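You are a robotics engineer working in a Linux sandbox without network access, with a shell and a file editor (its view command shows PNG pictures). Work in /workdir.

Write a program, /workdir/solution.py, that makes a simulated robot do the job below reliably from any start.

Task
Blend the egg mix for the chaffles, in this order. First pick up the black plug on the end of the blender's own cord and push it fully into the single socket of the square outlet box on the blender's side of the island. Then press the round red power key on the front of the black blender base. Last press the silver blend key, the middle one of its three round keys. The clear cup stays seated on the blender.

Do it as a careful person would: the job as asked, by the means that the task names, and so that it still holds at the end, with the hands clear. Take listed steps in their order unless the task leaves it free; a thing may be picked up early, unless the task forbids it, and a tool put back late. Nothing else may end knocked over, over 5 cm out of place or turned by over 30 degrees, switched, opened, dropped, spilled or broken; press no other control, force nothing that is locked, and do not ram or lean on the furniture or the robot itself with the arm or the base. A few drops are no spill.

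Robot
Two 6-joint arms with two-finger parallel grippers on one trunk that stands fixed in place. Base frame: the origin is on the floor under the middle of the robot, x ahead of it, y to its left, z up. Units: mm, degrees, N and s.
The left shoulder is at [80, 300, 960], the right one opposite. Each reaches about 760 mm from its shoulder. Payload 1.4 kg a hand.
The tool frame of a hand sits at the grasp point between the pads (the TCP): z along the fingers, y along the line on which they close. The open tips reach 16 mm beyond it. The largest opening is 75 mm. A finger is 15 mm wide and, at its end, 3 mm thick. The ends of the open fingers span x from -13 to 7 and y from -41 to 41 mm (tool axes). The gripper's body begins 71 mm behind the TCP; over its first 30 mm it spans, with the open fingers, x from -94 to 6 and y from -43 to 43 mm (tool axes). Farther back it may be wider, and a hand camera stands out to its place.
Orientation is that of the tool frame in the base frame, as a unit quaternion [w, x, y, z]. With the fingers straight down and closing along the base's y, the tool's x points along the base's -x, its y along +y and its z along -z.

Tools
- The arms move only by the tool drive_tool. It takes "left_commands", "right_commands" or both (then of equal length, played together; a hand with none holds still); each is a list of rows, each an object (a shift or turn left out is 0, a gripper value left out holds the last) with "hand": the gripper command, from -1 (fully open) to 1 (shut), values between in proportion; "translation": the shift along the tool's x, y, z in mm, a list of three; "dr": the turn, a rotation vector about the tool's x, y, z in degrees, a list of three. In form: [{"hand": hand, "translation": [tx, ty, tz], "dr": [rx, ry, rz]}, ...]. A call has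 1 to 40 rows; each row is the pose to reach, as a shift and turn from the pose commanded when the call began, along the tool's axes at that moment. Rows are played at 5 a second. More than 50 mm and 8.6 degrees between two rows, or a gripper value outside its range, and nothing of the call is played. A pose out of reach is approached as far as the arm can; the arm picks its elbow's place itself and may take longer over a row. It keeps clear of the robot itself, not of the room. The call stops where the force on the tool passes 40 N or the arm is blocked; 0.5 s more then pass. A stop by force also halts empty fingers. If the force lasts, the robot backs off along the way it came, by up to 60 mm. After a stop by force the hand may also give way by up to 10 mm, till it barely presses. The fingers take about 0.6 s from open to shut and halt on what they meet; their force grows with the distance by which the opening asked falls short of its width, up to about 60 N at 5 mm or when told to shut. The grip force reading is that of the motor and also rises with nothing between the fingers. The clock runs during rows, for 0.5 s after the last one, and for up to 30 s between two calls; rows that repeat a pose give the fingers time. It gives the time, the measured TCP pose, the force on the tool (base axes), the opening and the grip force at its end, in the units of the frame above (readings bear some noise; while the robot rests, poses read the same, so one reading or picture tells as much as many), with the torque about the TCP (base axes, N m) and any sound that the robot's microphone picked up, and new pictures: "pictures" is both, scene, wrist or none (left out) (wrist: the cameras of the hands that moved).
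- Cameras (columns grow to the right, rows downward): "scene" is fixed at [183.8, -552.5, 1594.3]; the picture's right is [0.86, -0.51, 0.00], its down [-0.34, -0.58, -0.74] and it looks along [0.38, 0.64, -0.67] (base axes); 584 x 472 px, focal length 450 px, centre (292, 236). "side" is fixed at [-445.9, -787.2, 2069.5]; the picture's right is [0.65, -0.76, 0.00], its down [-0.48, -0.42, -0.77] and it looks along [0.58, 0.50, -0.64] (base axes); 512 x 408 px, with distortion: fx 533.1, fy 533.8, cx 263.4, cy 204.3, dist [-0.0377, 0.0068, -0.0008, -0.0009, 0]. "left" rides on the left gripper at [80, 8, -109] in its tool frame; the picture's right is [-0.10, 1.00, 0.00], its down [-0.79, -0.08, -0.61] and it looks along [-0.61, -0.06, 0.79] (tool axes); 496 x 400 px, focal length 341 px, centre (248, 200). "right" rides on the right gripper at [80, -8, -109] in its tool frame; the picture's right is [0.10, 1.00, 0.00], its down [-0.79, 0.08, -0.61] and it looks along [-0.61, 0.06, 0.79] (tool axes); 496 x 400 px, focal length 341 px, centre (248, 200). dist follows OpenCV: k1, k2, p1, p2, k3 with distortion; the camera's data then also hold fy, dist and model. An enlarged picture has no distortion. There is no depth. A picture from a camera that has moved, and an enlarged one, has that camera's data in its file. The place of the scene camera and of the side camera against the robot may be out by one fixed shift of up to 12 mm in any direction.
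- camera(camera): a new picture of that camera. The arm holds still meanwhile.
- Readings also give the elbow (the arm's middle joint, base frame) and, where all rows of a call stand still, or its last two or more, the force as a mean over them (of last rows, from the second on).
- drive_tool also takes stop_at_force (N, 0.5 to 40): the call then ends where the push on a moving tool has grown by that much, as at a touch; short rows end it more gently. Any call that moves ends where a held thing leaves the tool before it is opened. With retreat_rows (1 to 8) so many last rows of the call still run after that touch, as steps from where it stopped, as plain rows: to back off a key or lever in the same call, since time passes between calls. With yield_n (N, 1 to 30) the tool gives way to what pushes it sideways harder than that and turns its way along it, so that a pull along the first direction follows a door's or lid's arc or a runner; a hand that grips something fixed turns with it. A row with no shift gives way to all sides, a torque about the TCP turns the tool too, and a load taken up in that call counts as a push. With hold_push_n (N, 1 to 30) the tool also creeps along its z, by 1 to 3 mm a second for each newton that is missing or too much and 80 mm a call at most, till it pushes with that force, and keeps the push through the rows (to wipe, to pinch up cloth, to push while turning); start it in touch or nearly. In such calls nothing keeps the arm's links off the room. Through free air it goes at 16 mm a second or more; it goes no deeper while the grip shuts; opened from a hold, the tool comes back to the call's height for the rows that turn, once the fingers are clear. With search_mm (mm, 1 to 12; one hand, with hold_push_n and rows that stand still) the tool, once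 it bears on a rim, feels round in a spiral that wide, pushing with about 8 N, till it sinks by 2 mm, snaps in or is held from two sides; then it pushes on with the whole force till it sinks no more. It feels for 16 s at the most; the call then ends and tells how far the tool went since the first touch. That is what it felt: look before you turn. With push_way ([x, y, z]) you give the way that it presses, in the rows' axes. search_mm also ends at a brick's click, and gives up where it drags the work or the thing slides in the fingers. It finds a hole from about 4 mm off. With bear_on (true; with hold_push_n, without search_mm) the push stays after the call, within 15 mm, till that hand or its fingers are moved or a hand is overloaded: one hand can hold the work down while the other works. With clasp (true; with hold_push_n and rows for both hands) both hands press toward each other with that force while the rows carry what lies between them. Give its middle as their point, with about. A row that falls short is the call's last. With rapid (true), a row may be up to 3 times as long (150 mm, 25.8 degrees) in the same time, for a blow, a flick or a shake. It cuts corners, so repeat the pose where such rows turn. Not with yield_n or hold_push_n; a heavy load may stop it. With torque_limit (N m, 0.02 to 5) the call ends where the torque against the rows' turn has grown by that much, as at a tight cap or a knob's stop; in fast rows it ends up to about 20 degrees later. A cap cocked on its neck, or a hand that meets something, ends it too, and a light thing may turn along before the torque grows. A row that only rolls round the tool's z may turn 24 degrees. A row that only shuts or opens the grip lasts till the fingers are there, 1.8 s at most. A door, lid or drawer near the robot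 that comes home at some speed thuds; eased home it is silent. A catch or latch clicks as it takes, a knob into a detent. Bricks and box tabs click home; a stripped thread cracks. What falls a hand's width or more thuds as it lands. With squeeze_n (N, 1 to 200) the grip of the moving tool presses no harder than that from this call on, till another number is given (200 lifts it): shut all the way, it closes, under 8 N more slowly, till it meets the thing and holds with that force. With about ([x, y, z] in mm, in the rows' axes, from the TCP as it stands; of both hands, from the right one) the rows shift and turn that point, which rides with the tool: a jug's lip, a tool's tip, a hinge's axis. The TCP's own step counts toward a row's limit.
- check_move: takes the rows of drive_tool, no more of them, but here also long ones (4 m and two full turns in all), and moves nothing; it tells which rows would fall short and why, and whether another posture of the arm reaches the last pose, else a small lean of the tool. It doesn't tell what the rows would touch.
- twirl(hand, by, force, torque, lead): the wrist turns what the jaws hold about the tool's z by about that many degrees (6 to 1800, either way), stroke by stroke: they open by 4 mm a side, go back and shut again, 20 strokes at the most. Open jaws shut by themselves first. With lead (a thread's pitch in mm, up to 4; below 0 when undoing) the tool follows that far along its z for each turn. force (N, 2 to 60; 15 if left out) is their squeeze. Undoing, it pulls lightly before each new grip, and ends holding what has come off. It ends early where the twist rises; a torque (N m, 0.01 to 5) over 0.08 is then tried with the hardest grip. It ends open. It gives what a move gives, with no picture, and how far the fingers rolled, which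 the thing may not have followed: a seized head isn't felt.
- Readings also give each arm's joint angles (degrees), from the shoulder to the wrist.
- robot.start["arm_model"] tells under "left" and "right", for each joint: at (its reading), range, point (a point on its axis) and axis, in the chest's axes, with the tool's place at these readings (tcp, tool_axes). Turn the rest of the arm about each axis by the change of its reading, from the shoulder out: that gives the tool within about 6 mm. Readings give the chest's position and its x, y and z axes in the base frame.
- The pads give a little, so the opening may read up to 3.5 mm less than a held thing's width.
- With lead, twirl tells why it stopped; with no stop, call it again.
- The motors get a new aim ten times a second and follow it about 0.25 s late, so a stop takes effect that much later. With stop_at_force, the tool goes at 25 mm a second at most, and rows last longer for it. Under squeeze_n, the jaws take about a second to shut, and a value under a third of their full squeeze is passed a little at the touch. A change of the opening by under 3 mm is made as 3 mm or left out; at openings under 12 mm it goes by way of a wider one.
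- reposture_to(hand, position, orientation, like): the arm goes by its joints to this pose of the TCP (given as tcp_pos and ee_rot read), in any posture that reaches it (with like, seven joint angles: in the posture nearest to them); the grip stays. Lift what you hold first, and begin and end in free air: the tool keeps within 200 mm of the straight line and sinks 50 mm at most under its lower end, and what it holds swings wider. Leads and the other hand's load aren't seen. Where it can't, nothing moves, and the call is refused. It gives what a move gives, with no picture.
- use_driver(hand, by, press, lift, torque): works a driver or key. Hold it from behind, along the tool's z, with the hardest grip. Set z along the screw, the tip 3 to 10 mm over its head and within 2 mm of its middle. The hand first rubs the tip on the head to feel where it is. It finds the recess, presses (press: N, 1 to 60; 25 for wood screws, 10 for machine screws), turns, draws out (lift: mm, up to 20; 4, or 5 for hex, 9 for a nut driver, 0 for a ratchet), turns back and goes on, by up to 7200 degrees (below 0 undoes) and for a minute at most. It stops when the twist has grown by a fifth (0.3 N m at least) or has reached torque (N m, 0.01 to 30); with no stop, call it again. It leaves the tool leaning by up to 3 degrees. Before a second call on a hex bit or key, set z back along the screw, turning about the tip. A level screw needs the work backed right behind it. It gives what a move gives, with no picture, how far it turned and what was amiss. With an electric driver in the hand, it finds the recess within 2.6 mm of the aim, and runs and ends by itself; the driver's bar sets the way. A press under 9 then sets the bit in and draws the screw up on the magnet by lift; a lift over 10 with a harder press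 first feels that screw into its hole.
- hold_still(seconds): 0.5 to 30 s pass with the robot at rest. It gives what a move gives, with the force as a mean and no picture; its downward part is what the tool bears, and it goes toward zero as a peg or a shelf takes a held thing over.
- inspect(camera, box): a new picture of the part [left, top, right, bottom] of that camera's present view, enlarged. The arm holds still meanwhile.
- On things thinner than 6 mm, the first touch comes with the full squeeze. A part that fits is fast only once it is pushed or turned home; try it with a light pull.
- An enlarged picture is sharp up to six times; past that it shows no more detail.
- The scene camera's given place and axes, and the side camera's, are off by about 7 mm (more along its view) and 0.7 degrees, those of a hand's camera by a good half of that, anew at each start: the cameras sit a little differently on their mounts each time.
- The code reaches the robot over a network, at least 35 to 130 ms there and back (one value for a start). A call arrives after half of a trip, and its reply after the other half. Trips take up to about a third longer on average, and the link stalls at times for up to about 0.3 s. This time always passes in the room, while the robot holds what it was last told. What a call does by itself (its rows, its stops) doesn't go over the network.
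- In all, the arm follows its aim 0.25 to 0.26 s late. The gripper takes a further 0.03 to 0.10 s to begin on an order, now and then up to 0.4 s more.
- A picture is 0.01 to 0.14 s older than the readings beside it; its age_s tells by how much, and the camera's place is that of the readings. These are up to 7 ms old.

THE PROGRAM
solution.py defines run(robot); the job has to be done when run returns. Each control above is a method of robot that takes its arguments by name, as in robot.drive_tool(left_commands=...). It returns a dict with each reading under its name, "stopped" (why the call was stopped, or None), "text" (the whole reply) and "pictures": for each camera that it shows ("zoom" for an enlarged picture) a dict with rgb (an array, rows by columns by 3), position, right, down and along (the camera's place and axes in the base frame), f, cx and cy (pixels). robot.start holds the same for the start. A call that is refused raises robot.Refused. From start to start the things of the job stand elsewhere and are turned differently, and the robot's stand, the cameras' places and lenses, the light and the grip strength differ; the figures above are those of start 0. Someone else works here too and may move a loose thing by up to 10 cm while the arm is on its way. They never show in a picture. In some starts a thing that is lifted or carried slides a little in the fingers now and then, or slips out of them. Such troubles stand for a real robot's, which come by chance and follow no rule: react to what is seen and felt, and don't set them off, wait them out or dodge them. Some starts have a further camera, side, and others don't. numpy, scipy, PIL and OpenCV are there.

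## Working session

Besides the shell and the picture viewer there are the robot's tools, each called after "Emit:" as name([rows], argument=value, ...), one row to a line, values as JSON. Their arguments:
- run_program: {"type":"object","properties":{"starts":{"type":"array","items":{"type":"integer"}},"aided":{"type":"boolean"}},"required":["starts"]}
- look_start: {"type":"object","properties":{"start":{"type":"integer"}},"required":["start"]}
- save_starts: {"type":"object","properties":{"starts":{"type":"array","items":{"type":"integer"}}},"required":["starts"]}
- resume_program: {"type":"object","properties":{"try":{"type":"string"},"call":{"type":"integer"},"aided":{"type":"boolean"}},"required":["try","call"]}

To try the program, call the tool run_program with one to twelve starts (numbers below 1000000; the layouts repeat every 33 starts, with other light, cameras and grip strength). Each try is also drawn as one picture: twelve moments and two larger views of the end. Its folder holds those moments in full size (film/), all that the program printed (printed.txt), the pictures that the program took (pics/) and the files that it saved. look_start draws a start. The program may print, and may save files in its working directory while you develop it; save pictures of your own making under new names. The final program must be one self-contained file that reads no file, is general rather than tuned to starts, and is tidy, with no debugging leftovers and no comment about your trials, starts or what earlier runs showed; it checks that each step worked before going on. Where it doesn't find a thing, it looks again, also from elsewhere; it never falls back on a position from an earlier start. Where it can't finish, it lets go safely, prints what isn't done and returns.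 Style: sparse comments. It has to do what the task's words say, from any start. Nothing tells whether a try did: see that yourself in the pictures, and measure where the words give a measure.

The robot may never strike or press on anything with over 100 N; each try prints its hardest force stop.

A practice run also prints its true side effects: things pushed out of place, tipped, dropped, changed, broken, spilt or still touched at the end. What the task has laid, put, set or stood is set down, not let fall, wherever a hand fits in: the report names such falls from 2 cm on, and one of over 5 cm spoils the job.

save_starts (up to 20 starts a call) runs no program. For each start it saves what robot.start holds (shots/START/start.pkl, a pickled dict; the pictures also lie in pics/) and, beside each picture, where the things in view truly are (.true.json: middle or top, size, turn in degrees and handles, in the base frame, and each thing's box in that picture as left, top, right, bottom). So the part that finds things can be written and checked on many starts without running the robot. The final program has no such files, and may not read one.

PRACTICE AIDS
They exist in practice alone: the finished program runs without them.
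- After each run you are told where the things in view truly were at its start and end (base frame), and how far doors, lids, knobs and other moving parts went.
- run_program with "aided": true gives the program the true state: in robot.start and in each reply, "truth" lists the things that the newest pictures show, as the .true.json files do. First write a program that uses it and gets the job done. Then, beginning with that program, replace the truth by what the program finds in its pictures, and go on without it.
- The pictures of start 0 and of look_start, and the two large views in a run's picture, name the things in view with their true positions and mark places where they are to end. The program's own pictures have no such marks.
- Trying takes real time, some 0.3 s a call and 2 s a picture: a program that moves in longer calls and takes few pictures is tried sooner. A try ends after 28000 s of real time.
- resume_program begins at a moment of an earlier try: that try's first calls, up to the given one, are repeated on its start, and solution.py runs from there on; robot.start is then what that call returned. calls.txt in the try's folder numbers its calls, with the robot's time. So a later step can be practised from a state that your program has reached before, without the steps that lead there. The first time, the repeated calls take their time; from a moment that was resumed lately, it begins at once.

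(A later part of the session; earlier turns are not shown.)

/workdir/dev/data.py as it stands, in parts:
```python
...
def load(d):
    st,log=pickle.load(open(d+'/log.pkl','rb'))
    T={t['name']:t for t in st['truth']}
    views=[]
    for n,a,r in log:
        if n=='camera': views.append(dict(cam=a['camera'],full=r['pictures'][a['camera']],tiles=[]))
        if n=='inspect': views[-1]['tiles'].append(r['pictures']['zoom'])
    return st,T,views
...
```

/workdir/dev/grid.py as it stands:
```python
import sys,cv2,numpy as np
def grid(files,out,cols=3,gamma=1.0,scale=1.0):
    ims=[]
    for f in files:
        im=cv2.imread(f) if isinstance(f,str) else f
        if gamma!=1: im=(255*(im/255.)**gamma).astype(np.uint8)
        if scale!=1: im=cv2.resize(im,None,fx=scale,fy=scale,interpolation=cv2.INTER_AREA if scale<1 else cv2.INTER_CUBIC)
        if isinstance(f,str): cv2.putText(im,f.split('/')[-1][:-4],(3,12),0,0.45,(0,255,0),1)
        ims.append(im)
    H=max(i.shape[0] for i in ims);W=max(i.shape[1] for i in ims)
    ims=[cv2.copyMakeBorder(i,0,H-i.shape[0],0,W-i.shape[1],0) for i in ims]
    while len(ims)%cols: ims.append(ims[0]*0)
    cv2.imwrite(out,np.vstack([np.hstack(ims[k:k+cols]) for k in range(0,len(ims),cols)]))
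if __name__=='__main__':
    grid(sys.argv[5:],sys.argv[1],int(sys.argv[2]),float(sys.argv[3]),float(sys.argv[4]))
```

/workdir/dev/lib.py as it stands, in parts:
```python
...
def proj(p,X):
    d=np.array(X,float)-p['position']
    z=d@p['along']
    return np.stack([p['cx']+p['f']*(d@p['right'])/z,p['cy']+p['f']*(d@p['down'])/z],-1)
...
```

View /workdir/view/a.png

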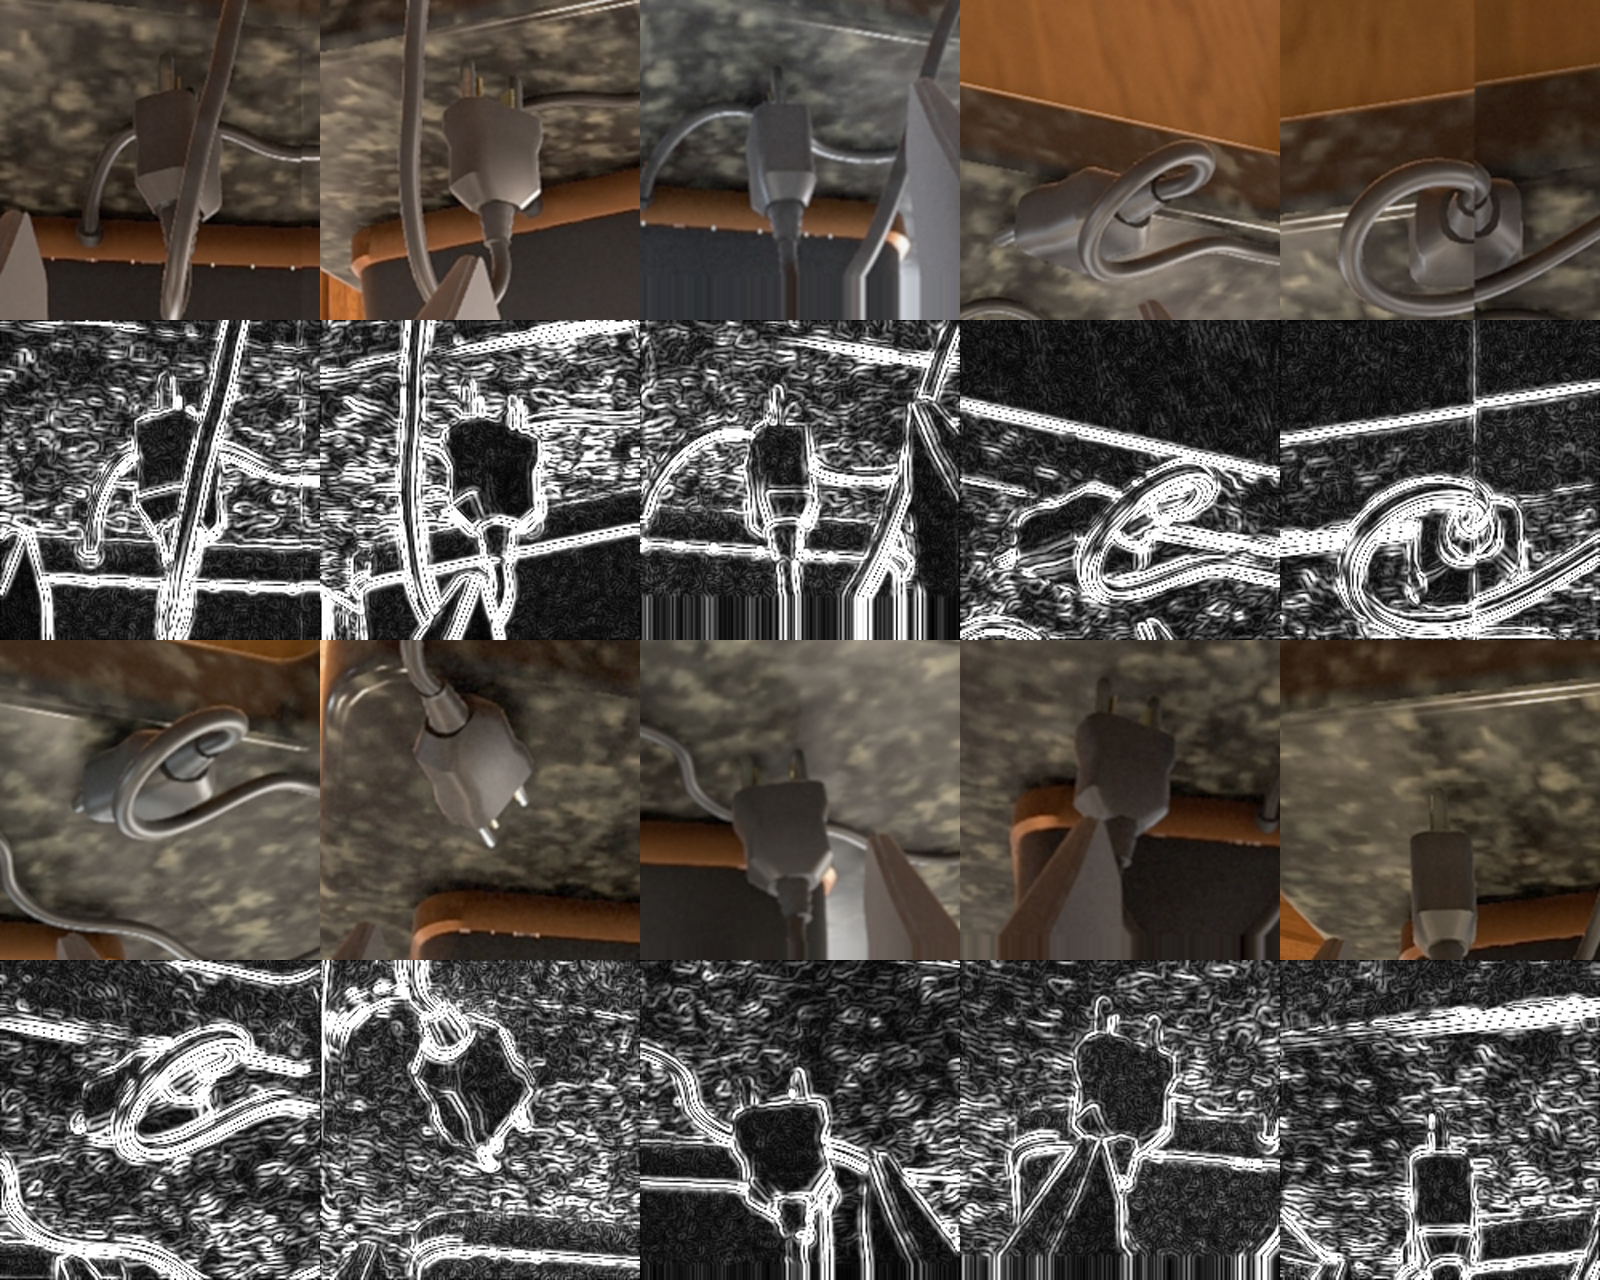

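```bash
cd /workdir; mkdir -p src; cat > src/a_geom.py <<'E'
"""Plug the blender in, then press its power key and its blend key."""
import itertools

import cv2
import numpy as np
from numpy.lib.stride_tricks import sliding_window_view
from scipy.spatial import ConvexHull
from scipy.spatial.transform import Rotation

X, Y, Z = np.eye(3)


# ---------------------------------------------------------------- geometry

def unit(v):
    return v / (np.linalg.norm(v, axis=-1, keepdims=True) + 1e-12)


def rot(degrees):
    return cv2.Rodrigues(np.radians(np.asarray(degrees, float)))[0]


def turn_of(R):
    return np.degrees(Rotation.from_matrix(R[:3, :3]).as_rotvec())


def pose(at=(0, 0, 0), R=np.eye(3)):
    T = np.eye(4)
    T[:3, :3], T[:3, 3] = R, at
    return T


def inv(T):
    return pose(-T[:3, :3].T @ T[:3, 3], T[:3, :3].T)


def apply(T, points):
    return np.asarray(points, float) @ T[:3, :3].T + T[:3, 3]


def nudged(T, shift=(0, 0, 0), turn=(0, 0, 0)):
    return pose(T[:3, 3] + shift, rot(turn) @ T[:3, :3])


def offset(A, B):
    """Shift (mm) and turn (degrees) that take pose A to pose B, in base axes."""
    return np.r_[B[:3, 3] - A[:3, 3], turn_of(B[:3, :3] @ A[:3, :3].T)]


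def gap(A, B):
    d = offset(A, B)
    return np.linalg.norm(d[:3]), np.linalg.norm(d[3:])


def heading(v):
    return np.degrees(np.arctan2(v[1], v[0]))


def level(azimuth):
    return rot(Z * azimuth) @ X


def pointing(azimuth, tilt):
    """Hand axes with the fingers raised by tilt from straight down, toward azimuth."""
    return rot(Z * azimuth) @ rot(-Y * tilt) @ np.diag([-1.0, 1.0, -1.0])


E
cat > src/b_shape.py <<'E'
# ------------------------------------------------------------------ shapes

def ring(z, a, b, r, at=(0, 0), steps=5):
    """A rounded rectangle with half sides a and b at height z."""
    r = min(r, a, b)
    angle = np.linspace(0, np.pi / 2, steps)
    quarter = np.c_[a - r + r * np.cos(angle), b - r + r * np.sin(angle)]
    xy = np.vstack([quarter * s for s in ((1, 1), (-1, 1), (-1, -1), (1, -1))]) + at
    return np.c_[xy, np.full(len(xy), z)]


def loft(*sections, **options):
    return np.vstack([ring(*s, **options) for s in sections])


def loop(points):
    points = np.asarray(points, float)
    return np.stack([points, np.roll(points, -1, 0)], 1)


def spread(segments, step):
    """Evenly spaced points on a list of segments, with their directions."""
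    along = segments[:, 1] - segments[:, 0]
    length = np.linalg.norm(along, axis=1)
    ends = np.cumsum(length)
    s = np.arange(step / 2, ends[-1], step)
    i = np.searchsorted(ends, s)
    tangent = along[i] / length[i, None]
    return segments[i, 1] - tangent * (ends[i] - s)[:, None], tangent, i


class Shape:
    """A union of convex pieces, with marks: (segments, the way their face looks)."""

    def __init__(self, pieces, marks=(), step=1.5):
        hulls = [ConvexHull(p) for p in pieces]
        self.pieces = [h.points[h.vertices] for h in hulls]
        planes = [np.unique(h.equations.round(5), axis=0) for h in hulls]
        self.planes = np.vstack(planes)
        self.first = np.cumsum([0] + [len(p) for p in planes[:-1]])
        self.marks = [(spread(m, step)[:2], face) for m, face in marks]
        self.step = step
        corners = np.vstack(self.pieces)
        self.middle = (corners.min(0) + corners.max(0)) / 2
        self.radius = np.linalg.norm(corners - self.middle, axis=1).max()
        self.corners = corners
        self.sketches = {}

    def depth(self, eye, points):
        """How far before each point its ray from the eye enters the shape (-inf: a miss)."""
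        rays = points - eye
        reach = np.linalg.norm(rays, axis=1)
        slope = (rays / reach[:, None]) @ self.planes[:, :3].T
        t = -(self.planes[:, :3] @ eye + self.planes[:, 3]) / np.where(slope == 0, 1e-12, slope)
        enter = np.maximum.reduceat(np.where(slope < 0, t, 0), self.first, axis=1)
        leave = np.minimum.reduceat(np.where(slope >= 0, t, np.inf), self.first, axis=1)
        return reach - np.where(enter < leave, enter, np.inf).min(1)

    def distance(self, points):
        """A lower bound on each point's distance from the shape; below 0 inside it."""
        d = points @ self.planes[:, :3].T + self.planes[:, 3]
        return np.maximum.reduceat(d, self.first, axis=1).min(1)

    def outline(self, eye):
        """Points of the visible edges, as seen from eye, with their outward normals."""
        ahead = unit(self.middle - eye)
        right = unit(np.cross(ahead, np.eye(3)[np.argmin(abs(ahead))]))
        axes = np.stack([right, np.cross(ahead, right), ahead], 1)
        reach = np.linalg.norm(self.middle - eye)
        segments = []
        for piece in self.pieces:
            seen = (piece - eye) @ axes
            flat = (seen[:, :2] / seen[:, 2:] * reach).astype(np.float32)
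            segments.append(loop(piece[cv2.convexHull(flat, returnPoints=False)[:, 0]]))
        points, tangent, _ = spread(np.vstack(segments), self.step)
        across = np.cross(tangent, unit(points - eye))
        normals = unit(across)
        keep = self.depth(eye, points + 0.3 * normals) < -2
        keep &= np.random.default_rng(0).random(len(points)) < np.linalg.norm(across, axis=1)
        found = [(points[keep], normals[keep])]
        for (points, tangent), face in self.marks:
            rays = unit(points - eye)
            keep = (rays @ face < -0.15) & (self.depth(eye, points) < 2)
            found.append((points[keep], unit(np.cross(tangent, rays))[keep]))
        return [np.vstack(part) for part in zip(*found)]

    def sketch(self, toward, edges=64, fills=16):
        """A fixed number of outline points and inner points for a way of looking."""
        key = tuple(np.round(toward * 9).astype(int))
        if key not in self.sketches:
            ahead = unit(np.array(key, float))
            eye = self.middle - ahead * 8 * self.radius
            points, normals = self.outline(eye)
            pick = np.linspace(0, len(points) - 1, edges).astype(int)
            inner = points - normals * self.radius * 0.12
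            deep = np.ones(len(inner), bool)
            for side in (np.cross(normals, ahead), -np.cross(normals, ahead), -normals):
                deep &= np.isfinite(self.depth(eye, inner + side * self.radius * 0.1))
            inner = np.vstack([inner[deep], self.middle])
            inner = inner[np.linspace(0, len(inner) - 1, fills).astype(int)]
            self.sketches[key] = points[pick], normals[pick], inner
        return self.sketches[key]


E
cat > src/c_view.py <<'E'
# ---------------------------------------------------------------- pictures

class View:
    """A picture and its camera. hiders: (shape, pose) pairs that stand in the way."""

    def __init__(self, picture, hiders=()):
        self.rgb = picture['rgb']
        self.size = np.array(self.rgb.shape[1::-1])
        self.f = float(picture['f'])
        self.centre = np.array([picture['cx'], picture['cy']]) - 0.5
        axes = np.stack([picture[k] for k in ('right', 'down', 'along')], 1)
        self.frame = pose(picture['position'], Rotation.from_matrix(axes).as_matrix())
        self.hiders = list(hiders)
        self.tone = cv2.GaussianBlur(np.sqrt(self.rgb / np.float32(255) + 0.01), (0, 0), 0.6)
        self.noise = max(4e-4, np.median(abs(cv2.Sobel(self.tone, -1, 1, 1))) / 3)

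    @property
    def eye(self):
        return self.frame[:3, 3]

    def shift(self, T):
        self.frame = T @ self.frame
        self.hiders = [(shape, T @ place) for shape, place in self.hiders]

    def project(self, points):
        seen = apply(inv(self.frame), points)
        return seen[..., :2] / np.maximum(seen[..., 2:], 1) * self.f + self.centre

    def ray(self, pixel):
        flat = (np.asarray(pixel, float) - self.centre) / self.f
        return unit(np.concatenate([flat, np.ones_like(flat[..., :1])], -1) @ self.frame[:3, :3].T)

    def on_level(self, pixel, z):
        ray = self.ray(pixel)
        return self.eye + ray * (z - self.eye[2]) / np.minimum(ray[..., 2:], -1e-3)

    def shows(self, points, margin=4):
        pixels = self.project(points)
        seen = ((pixels > margin) & (pixels < self.size - margin)).all(1)
        for shape, place in self.hiders:
            back = inv(place)
            seen &= shape.depth(apply(back, self.eye), apply(back, points)) < 0
        return seen

    def profiles(self, pixels, normals, reach):
        """Strength (0 to 1) of a sharp edge at each pixel's distance along the normals."""
        across = np.arange(-reach - 5, reach + 6)[None, None, :, None]
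        along = np.arange(-3, 4)[None, :, None, None]
        n = normals[:, None, None]
        grid = (pixels[:, None, None] + across * n + along * n[..., ::-1] * [1, -1]).astype(np.float32)
        grid = grid.reshape(len(pixels), -1, 2)
        line = cv2.remap(self.tone, grid, None, cv2.INTER_LINEAR, borderMode=cv2.BORDER_REPLICATE)
        line = line.reshape(len(pixels), 7, -1, 3).mean(1)
        slope = (line[:, 2:] - line[:, :-2]) / 2
        sharp = slope[:, 4:-4] - (slope[:, 1:-7] + slope[:, 7:-1]) / 2
        sharp = np.where(sharp * slope[:, 4:-4] > 0, np.minimum(abs(sharp), abs(slope[:, 4:-4])), 0)
        power = (sharp ** 2).mean(2)
        around = cv2.dilate(power, np.ones((1, 5), np.uint8))
        return power / (around + (1.6 * self.noise) ** 2 + 2e-6)


def edge_terms(view, shape, T, reach):
    """Edge profiles along the shape's outline, and how a change of pose moves each point."""
    points, normals = shape.outline(apply(inv(T), view.eye))
    points, normals = apply(T, points), normals @ T[:3, :3].T
    seen = view.shows(points)
    share = seen.mean()
    points, normals = points[seen], normals[seen]
    if len(points) < 12:
        return None
    pixels = view.project(points)
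    tangent = view.project(points + 0.1 * np.cross(normals, unit(points - view.eye))) - pixels
    flat = unit(tangent[:, ::-1] * [1, -1])
    scale = ((view.project(points + 0.1 * normals) - pixels) * flat).sum(1) * 10
    lever = np.cross(points - T[:3, 3], normals) * np.pi / 180
    return view.profiles(pixels, flat, reach), np.c_[normals, lever] * scale[:, None], share


def support(view, shape, T):
    """Mean edge strength on the visible outline, and the share of it that is visible."""
    terms = edge_terms(view, shape, T, 1)
    return (0.0, 0.0) if terms is None else (terms[0].max(1).mean(), terms[2])


def fit(views, shape, T, trust=(20, 10), slack=None, start=None, blur=(2, 1.2, 0.7, 0.4, 0.2)):
    """Fit a shape's pose to the edges in several views.

    trust: how far (mm, degrees) the pose may lie from T; slack: the same for what each
    view sees, from the common pose. Returns the common pose and each view's own.
    """
    def weight(sigma):
        sigma = np.asarray(sigma, float)
        return np.diag(1 / (np.repeat(sigma, 3) if len(sigma) == 2 else sigma) ** 2)

    prior, count = T, len(views)
    own = [S.copy() for S in start or [T] * count]
    slack = [weight(s) for s in slack or [(0.02, 0.02)] * count]
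    for width in blur:
        terms = []
        for view, S in zip(views, own):
            sigma = max(0.8, width * view.f / np.linalg.norm(S[:3, 3] - view.eye))
            reach = int(2.5 * sigma + 2)
            terms.append((edge_terms(view, shape, S, reach), sigma, np.arange(-reach, reach + 1)))
        step = np.zeros((count + 1, 6))
        for _ in range(5):
            A, b = np.zeros((count + 1, 6, count + 1, 6)), np.zeros((count + 1, 6))
            A[0, :, 0] += weight(trust)
            b[0] += weight(trust) @ offset(T, prior)
            for i, (found, sigma, s) in enumerate(terms, 1):
                W, apart = slack[i - 1], offset(T, own[i - 1])
                A[0, :, 0] += W
                A[i, :, i] += W
                A[0, :, i] -= W
                A[i, :, 0] -= W
                b[0] += W @ apart
                b[i] -= W @ apart
                if found is not None:
                    strength, J, _ = found
                    near = strength ** 2 * np.exp(-0.5 * ((s - (J @ step[i])[:, None]) / sigma) ** 2)
                    mass = near.sum(1) + 1e-9
                    w = mass / (mass + 0.25) / (sigma ** 2 + 1)
                    A[i, :, i] += J.T @ (J * w[:, None])
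                    b[i] += J.T @ (w * (near @ s) / mass)
            step = np.linalg.solve(A.reshape(b.size, -1), b.ravel()).reshape(-1, 6)
        T, *own = [nudged(S, d[:3], d[3:]) for S, d in zip([T] + own, step)]
    return T, own


E
cat > dev/core.py <<'E'
import glob as _g
for _f in sorted(_g.glob('/workdir/src/*.py')): exec(compile(open(_f).read(),_f,'exec'))
np.set_printoptions(precision=2,suppress=True,linewidth=200)
import json,pickle
def pic(f):
    p=json.load(open(f[:-3]+'json')); p={k:np.array(v) for k,v in p.items()}; p['rgb']=cv2.imread(f)[:,:,::-1].copy(); return p
def draw(v,items,k=1,gamma=.7,crop=None):
    im=(255*(v.rgb[:,:,::-1]/255.)**gamma).astype(np.uint8)
    if k!=1: im=cv2.resize(im,None,fx=k,fy=k,interpolation=cv2.INTER_CUBIC)
    im=np.ascontiguousarray(im)
    for (sh,T),c in zip(items,[(0,255,0),(0,0,255),(255,255,0),(255,0,255),(0,255,255)]*9):
        P=apply(T,sh.outline(apply(inv(T),v.eye))[0]); s=v.shows(P) if not any(sh is h[0] for h in v.hiders) else np.ones(len(P),bool)
        for u in (v.project(P[s])+.5)*k-.5: cv2.circle(im,(int(round(u[0])),int(round(u[1]))),0 if k<2 else 1,c,-1)
    if crop:
        sh,T=items[0]; u=(v.project(apply(T,sh.middle))+.5)*k
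        im=cv2.getRectSubPix(im,crop,(float(round(u[0]))+.5,float(round(u[1]))+.5))
    return im
E
cat > dev/plugfit.py <<'E'
import sys; sys.path.insert(0,'/workdir/dev')
from core import *
from grid import grid
def mk(p):
    b0,r0,z1,z2,a2,b2,r2,z3,a3,b3,r3,a4,b4,r4,k0,k1,pr,ch=p
    S=[(0,16-ch,b0-ch,r0-ch),(ch,16,b0,r0),(z1,16,b0,r0),(z2,a2,b2,r2),(z3,a3,b3,r3),(36,a4,b4,r4)]
    P=[loft(*S[:3],S[3]),loft(*S[3:]),loft((36,k0,k0,k0),(48,k1,k1,k1))]
    for s in(-1,1): P+=[loft((0,pr,pr,pr),(-17,pr,pr,pr),(-19,1.2,1.2,1.2),at=(9.5*s,0),steps=4),loft((0,.75,3.2,0),(-12,.75,3.2,0),at=(6.35*s,0),steps=1)]
    return Shape(P,step=.8)
p0=np.array([10,5,8,14.5,13.5,9,5,28,14,9,5,7,7,5,5.2,3.9,2.4,1])
if __name__=='__main__':
    fs=['004_start1/pics/007','004_start1/pics/012','004_start1/pics/018','004_start1/pics/024','005_start1/pics/007','005_start1/pics/011','003_start1/pics/001','003_start1/pics/004']
    V=[View(pic(f'runs/{f}_zoom.png')) for f in fs]
    sh=mk(p0); Ts=[]
    for v in V:
        T0=pose([625,89,932.5],rot(Z*-90)); best=[]
        d=np.linalg.norm(T0[:3,3]-v.eye)
        for i in range(-4,5):
            for j in range(-4,5):
                T=nudged(T0,v.frame[:3,:2]@[i*3.5,j*3.5]); T,_=fit([v],sh,T,blur=(2.5,1.5,.8,.4,.2)); best.append((support(v,sh,T)[0],T))
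        s,T=max(best,key=lambda b:b[0]); Ts.append(T); print(s,offset(T0,T),v.noise,sorted([round(b[0],2) for b in best])[::10])
    pickle.dump((fs,Ts),open('dev/pf.pkl','wb'))
    grid([draw(v,[(sh,T)],k=1.3,crop=(330,480)) for v,T in zip(V,Ts)],'view/a.png',4)
E
time python3 dev/plugfit.py
```

```text
0.93012613 [-2.14  1.35 -4.28 -0.7  -2.21  1.67] 0.0027864997 [np.float32(0.44), np.float32(0.5), np.float32(0.51), np.float32(0.53), np.float32(0.55), np.float32(0.57), np.float32(0.6), np.float32(0.74), np.float32(0.93)]
0.9419064 [-0.28  1.08 -2.66 -1.56 -2.71  2.7 ] 0.0029609997 [np.float32(0.41), np.float32(0.45), np.float32(0.47), np.float32(0.49), np.float32(0.5), np.float32(0.52), np.float32(0.54), np.float32(0.71), np.float32(0.94)]
0.95746815 [ 1.37  3.09 -4.03 -0.52 -2.7   1.62] 0.003028487 [np.float32(0.36), np.float32(0.47), np.float32(0.5), np.float32(0.51), np.float32(0.53), np.float32(0.56), np.float32(0.58), np.float32(0.68), np.float32(0.96)]
0.92281866 [ 3.75  1.62 -2.47 -2.12 -3.06  1.34] 0.00298661 [np.float32(0.41), np.float32(0.46), np.float32(0.47), np.float32(0.49), np.float32(0.52), np.float32(0.53), np.float32(0.54), np.float32(0.63), np.float32(0.92)]
0.9537586 [ 5.35  0.28 -3.78 -0.98 -2.55  1.04] 0.0032534103 [np.float32(0.39), np.float32(0.44), np.float32(0.46), np.float32(0.48), np.float32(0.5), np.float32(0.51), np.float32(0.57), np.float32(0.87), np.float32(0.95)]
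0.95966685 [ 9.9   2.2  -2.52 -0.14  4.22  0.3 ] 0.0028186042 [np.float32(0.43), np.float32(0.47), np.float32(0.49), np.float32(0.51), np.float32(0.53), np.float32(0.55), np.float32(0.57), np.float32(0.63), np.float32(0.96)]
0.953434 [ -6.18 -15.79  -8.03  -0.49  -2.83  -0.31] 0.0012951145 [np.float32(0.5), np.float32(0.54), np.float32(0.56), np.float32(0.58), np.float32(0.59), np.float32(0.6), np.float32(0.62), np.float32(0.67), np.float32(0.95)]
0.9519594 [  4.27   7.61 -10.19   0.44  -2.92   0.97] 0.0016039213 [np.float32(0.5), np.float32(0.57), np.float32(0.61), np.float32(0.63), np.float32(0.65), np.float32(0.67), np.float32(0.69), np.float32(0.89), np.float32(0.95)]
real	0m21.483s
user	0m21.524s
sys	0m0.270s
```

View /workdir/view/a.png

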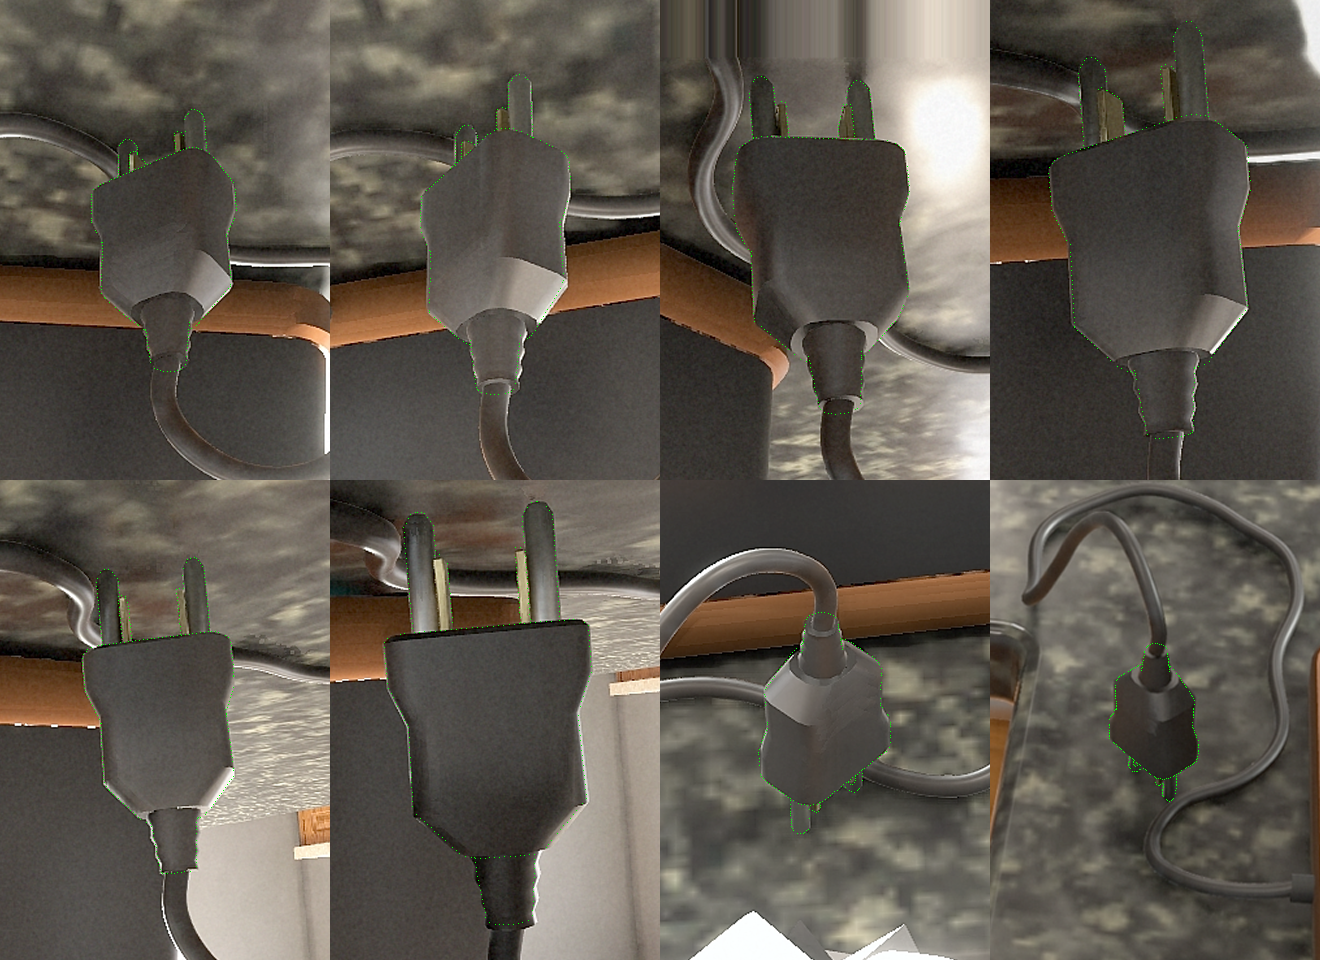

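```bash
cd /workdir; cat > dev/tune.py <<'E'
from core import *
def resid(v,sh,T,reach=3):
    t=edge_terms(v,sh,T,reach)
    if t is None: return 0
    st=t[0]; s=np.arange(-reach,reach+1); w=st**3*np.exp(-.5*(s/2)**2)
    m=(w@s)/(w.sum(1)+1e-9); return (st.max(1)*np.exp(-.5*(m/.8)**2)).mean()
def tune(mk,p,V,Ts,names,steps=(.4,.2,.1),free=None,**kw):
    p=p.astype(float).copy()
    def ev(p,refit=True):
        sh=mk(p); out=[fit([v],sh,T,blur=(.25,.12),**kw)[0] if refit else T for v,T in zip(V,Ts)]
        return np.mean([resid(v,sh,T) for v,T in zip(V,out)]),out
    best,Ts=ev(p); print(best)
    for st in steps:
        for i in free or range(len(p)):
            for sg in (1,-1):
                ok=False
                while True:
                    q=p.copy(); q[i]+=sg*st
                    s,o=ev(q)
                    if s>best+3e-4: best,p,Ts,ok=s,q,o,True
                    else: break
                if ok: break
        print(round(best,3),dict(zip(names.split(','),p.round(2).tolist())),flush=True)
    return p,Ts
E
cat > dev/t1.py <<'E'
import sys; sys.path.insert(0,'/workdir/dev')
from tune import *
from plugfit import mk,p0
fs,Ts=pickle.load(open('dev/pf.pkl','rb'))
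V=[View(pic(f'runs/{f}_zoom.png')) for f in fs]
tune(mk,p0,V,Ts,'b0,r0,z1,z2,a2,b2,r2,z3,a3,b3,r3,a4,b4,r4,k0,k1,pr,ch')
E
time python3 dev/t1.py; python3 - <<'E'
import sys; sys.path.insert(0,'dev')
from core import *
from grid import grid
grid(['runs/008_start0/pics/010_zoom.png','runs/008_start27/pics/010_zoom.png','runs/006_start1/pics/022_zoom.png','runs/006_start1/pics/024_zoom.png'],'view/a.png',2,.9,1.7)
E
```

```text
0.6789390791184822
0.767 {'b0': 10.0, 'r0': 5.4, 'z1': 8.0, 'z2': 13.7, 'a2': 13.5, 'b2': 9.8, 'r2': 5.0, 'z3': 28.0, 'a3': 14.0, 'b3': 10.2, 'r3': 5.4, 'a4': 6.6, 'b4': 7.0, 'r4': 5.0, 'k0': 6.0, 'k1': 3.9, 'pr': 2.4, 'ch': 1.0}
0.771 {'b0': 10.0, 'r0': 5.4, 'z1': 7.6, 'z2': 13.7, 'a2': 13.5, 'b2': 9.8, 'r2': 5.0, 'z3': 28.0, 'a3': 14.0, 'b3': 10.2, 'r3': 5.4, 'a4': 6.6, 'b4': 7.0, 'r4': 5.0, 'k0': 6.0, 'k1': 3.9, 'pr': 2.4, 'ch': 1.0}
0.774 {'b0': 10.0, 'r0': 5.4, 'z1': 7.6, 'z2': 13.7, 'a2': 13.5, 'b2': 9.9, 'r2': 4.9, 'z3': 27.9, 'a3': 14.0, 'b3': 10.2, 'r3': 5.4, 'a4': 6.6, 'b4': 7.0, 'r4': 5.0, 'k0': 6.0, 'k1': 3.9, 'pr': 2.4, 'ch': 1.0}
real	0m17.232s
user	0m17.333s
sys	0m0.060s
```

View /workdir/view/a.png

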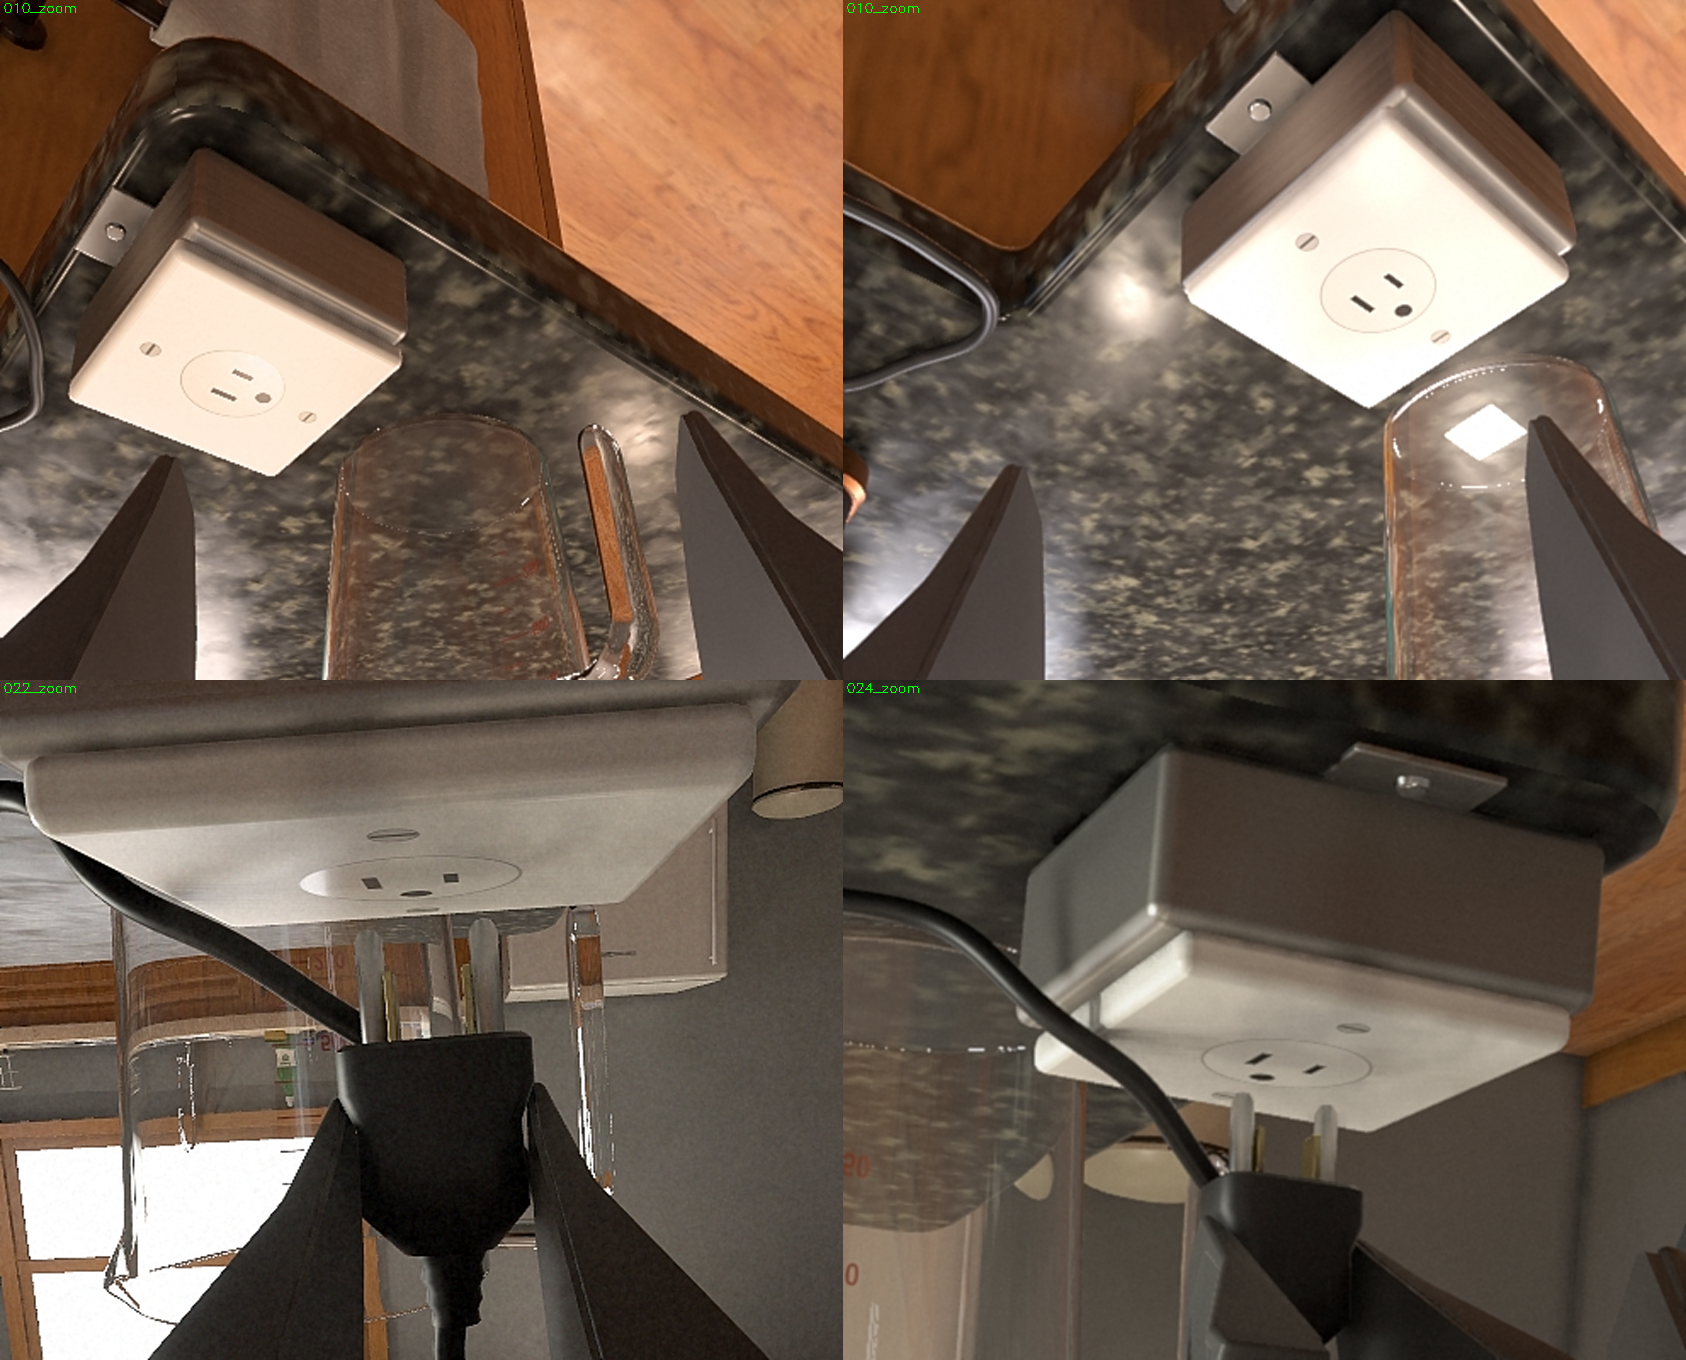

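```bash
cd /workdir; cat > dev/sockfit.py <<'E'
import sys; sys.path.insert(0,'/workdir/dev')
from tune import *
from grid import grid
def disc(x,y,r,z=0): return loop(ring(z,r,r,r,(x,y),7)[np.r_[0:6,7:13,14:20,21:27]][np.r_[0:6,[6]+list(range(11,6,-1)),12:24]]) if 0 else loop(np.c_[x+r*np.cos(np.arange(24)*np.pi/12),y+r*np.sin(np.arange(24)*np.pi/12),np.full(24,z)])
def rect(x,y,a,b,z=0): return loop([(x-a,y-b,z),(x+a,y-b,z),(x+a,y+b,z),(x-a,y+b,z)])
def rounded(z0,z1,a,r):
    return loft((z0,a,a,r),*[(z1-r+r*np.sin(t),a-r+r*np.cos(t),a-r+r*np.cos(t),r*np.cos(t)+.01) for t in np.linspace(0,np.pi/2,4)],steps=4)
def mk(p,marks=False):
    r,t,a,rb,z0=p[:5]
    M=[]
    if marks:
        R,sx,sy,w,l1,l2,gy,gr,cy,cr=p[5:]
        M=[(np.vstack([rect(sx,sy,w,l1),rect(-sx,sy,w,l2),disc(0,gy,gr),disc(0,cy,cr),disc(0,-cy,cr)]),Z)]
    return Shape([rounded(-t,0,42,r),rounded(z0,-t,a,rb)],M,step=1.5)
p0=np.array([2.5,9,45,3,-44.])
def rectify(v,T,ext,k):
    g=np.stack(np.meshgrid(np.arange(-ext,ext,1/k)+.5/k,-np.arange(-ext,ext,1/k)-.5/k),-1); P=apply(T,np.dstack([g,0*g[...,0]]))
    im=cv2.remap(v.rgb[:,:,::-1],v.project(P).astype(np.float32),None,cv2.INTER_CUBIC)
    for t in range(-ext//10*10,ext,10):
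        a=int((t+ext)*k); cv2.line(im,(a,0),(a,8),(0,255,0)); cv2.line(im,(0,a),(8,a),(0,255,0)); cv2.putText(im,str(t),(a-8,20),0,.35,(0,200,0)); cv2.putText(im,str(-t),(10,a+4),0,.35,(0,200,0))
    return im
if __name__=='__main__':
    fs=[('008_start0/pics/010',(589,243)),('008_start27/pics/010',(554,349)),('008_start13/pics/010',(660,313)),('008_start9/pics/010',(589,313)),('006_start1/pics/022',(589,313)),('006_start1/pics/024',(589,313)),('003_start1/pics/002',(589,313)),('003_start1/pics/005',(589,313))]
    V=[View(pic(f'runs/{f}_zoom.png')) for f,_ in fs]
    sh=mk(p0); Ts=[]
    for v,(_,c) in zip(V,fs):
        T0=pose([*c,959],rot(Z*-45)); best=[]
        for i in range(-2,3):
            for j in range(-2,3):
                T=nudged(T0,v.frame[:3,:2]@[i*5,j*5]); T,_=fit([v],sh,T,trust=(15,4),blur=(4,2.5,1.5,.8,.4,.2)); best.append((support(v,sh,T)[0],T))
        s,T=max(best,key=lambda b:b[0]); Ts.append(T); print(s,offset(T0,T))
    p,Ts=tune(mk,p0,V,Ts,'r,t,a,rb,z0',steps=(1,.5,.25))
    sh=mk(p)
    pickle.dump((fs,Ts,p),open('dev/sf.pkl','wb'))
    grid([draw(v,[(sh,T)],k=1,crop=(460,400)) for v,T in zip(V,Ts)]+[rectify(V[i],Ts[i],46,5) for i in (0,1,6,7)],'view/a.png',4)
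E
time python3 dev/sockfit.py
```

```text
0.9205437 [-19.18   6.89  15.97  -1.16  -0.79   2.68]
0.84155977 [-4.11  6.89  2.07  1.62  0.6   0.39]
0.93010056 [-16.2   -5.54   6.52   4.69  -0.62   3.31]
0.87813526 [-15.08  -6.31  29.07  -2.95  -2.04   1.51]
0.97643864 [ 4.29  2.15 -3.06 -1.    0.17  0.35]
0.7462503 [ 0.85 15.74  8.33 -0.09 -0.92 -4.13]
0.6843316 [-15.13  -0.95  14.96   1.82   7.1   -2.29]
0.95250857 [-16.99 -19.89  12.14   3.95  -5.22  -1.22]
0.7138396623412642
0.716 {'r': 2.5, 't': 10.0, 'a': 45.0, 'rb': 4.0, 'z0': -44.0}
0.723 {'r': 2.0, 't': 10.0, 'a': 45.0, 'rb': 4.0, 'z0': -44.0}
0.723 {'r': 2.0, 't': 10.0, 'a': 45.0, 'rb': 4.0, 'z0': -44.0}
real	0m13.506s
user	0m13.545s
sys	0m0.175s
```

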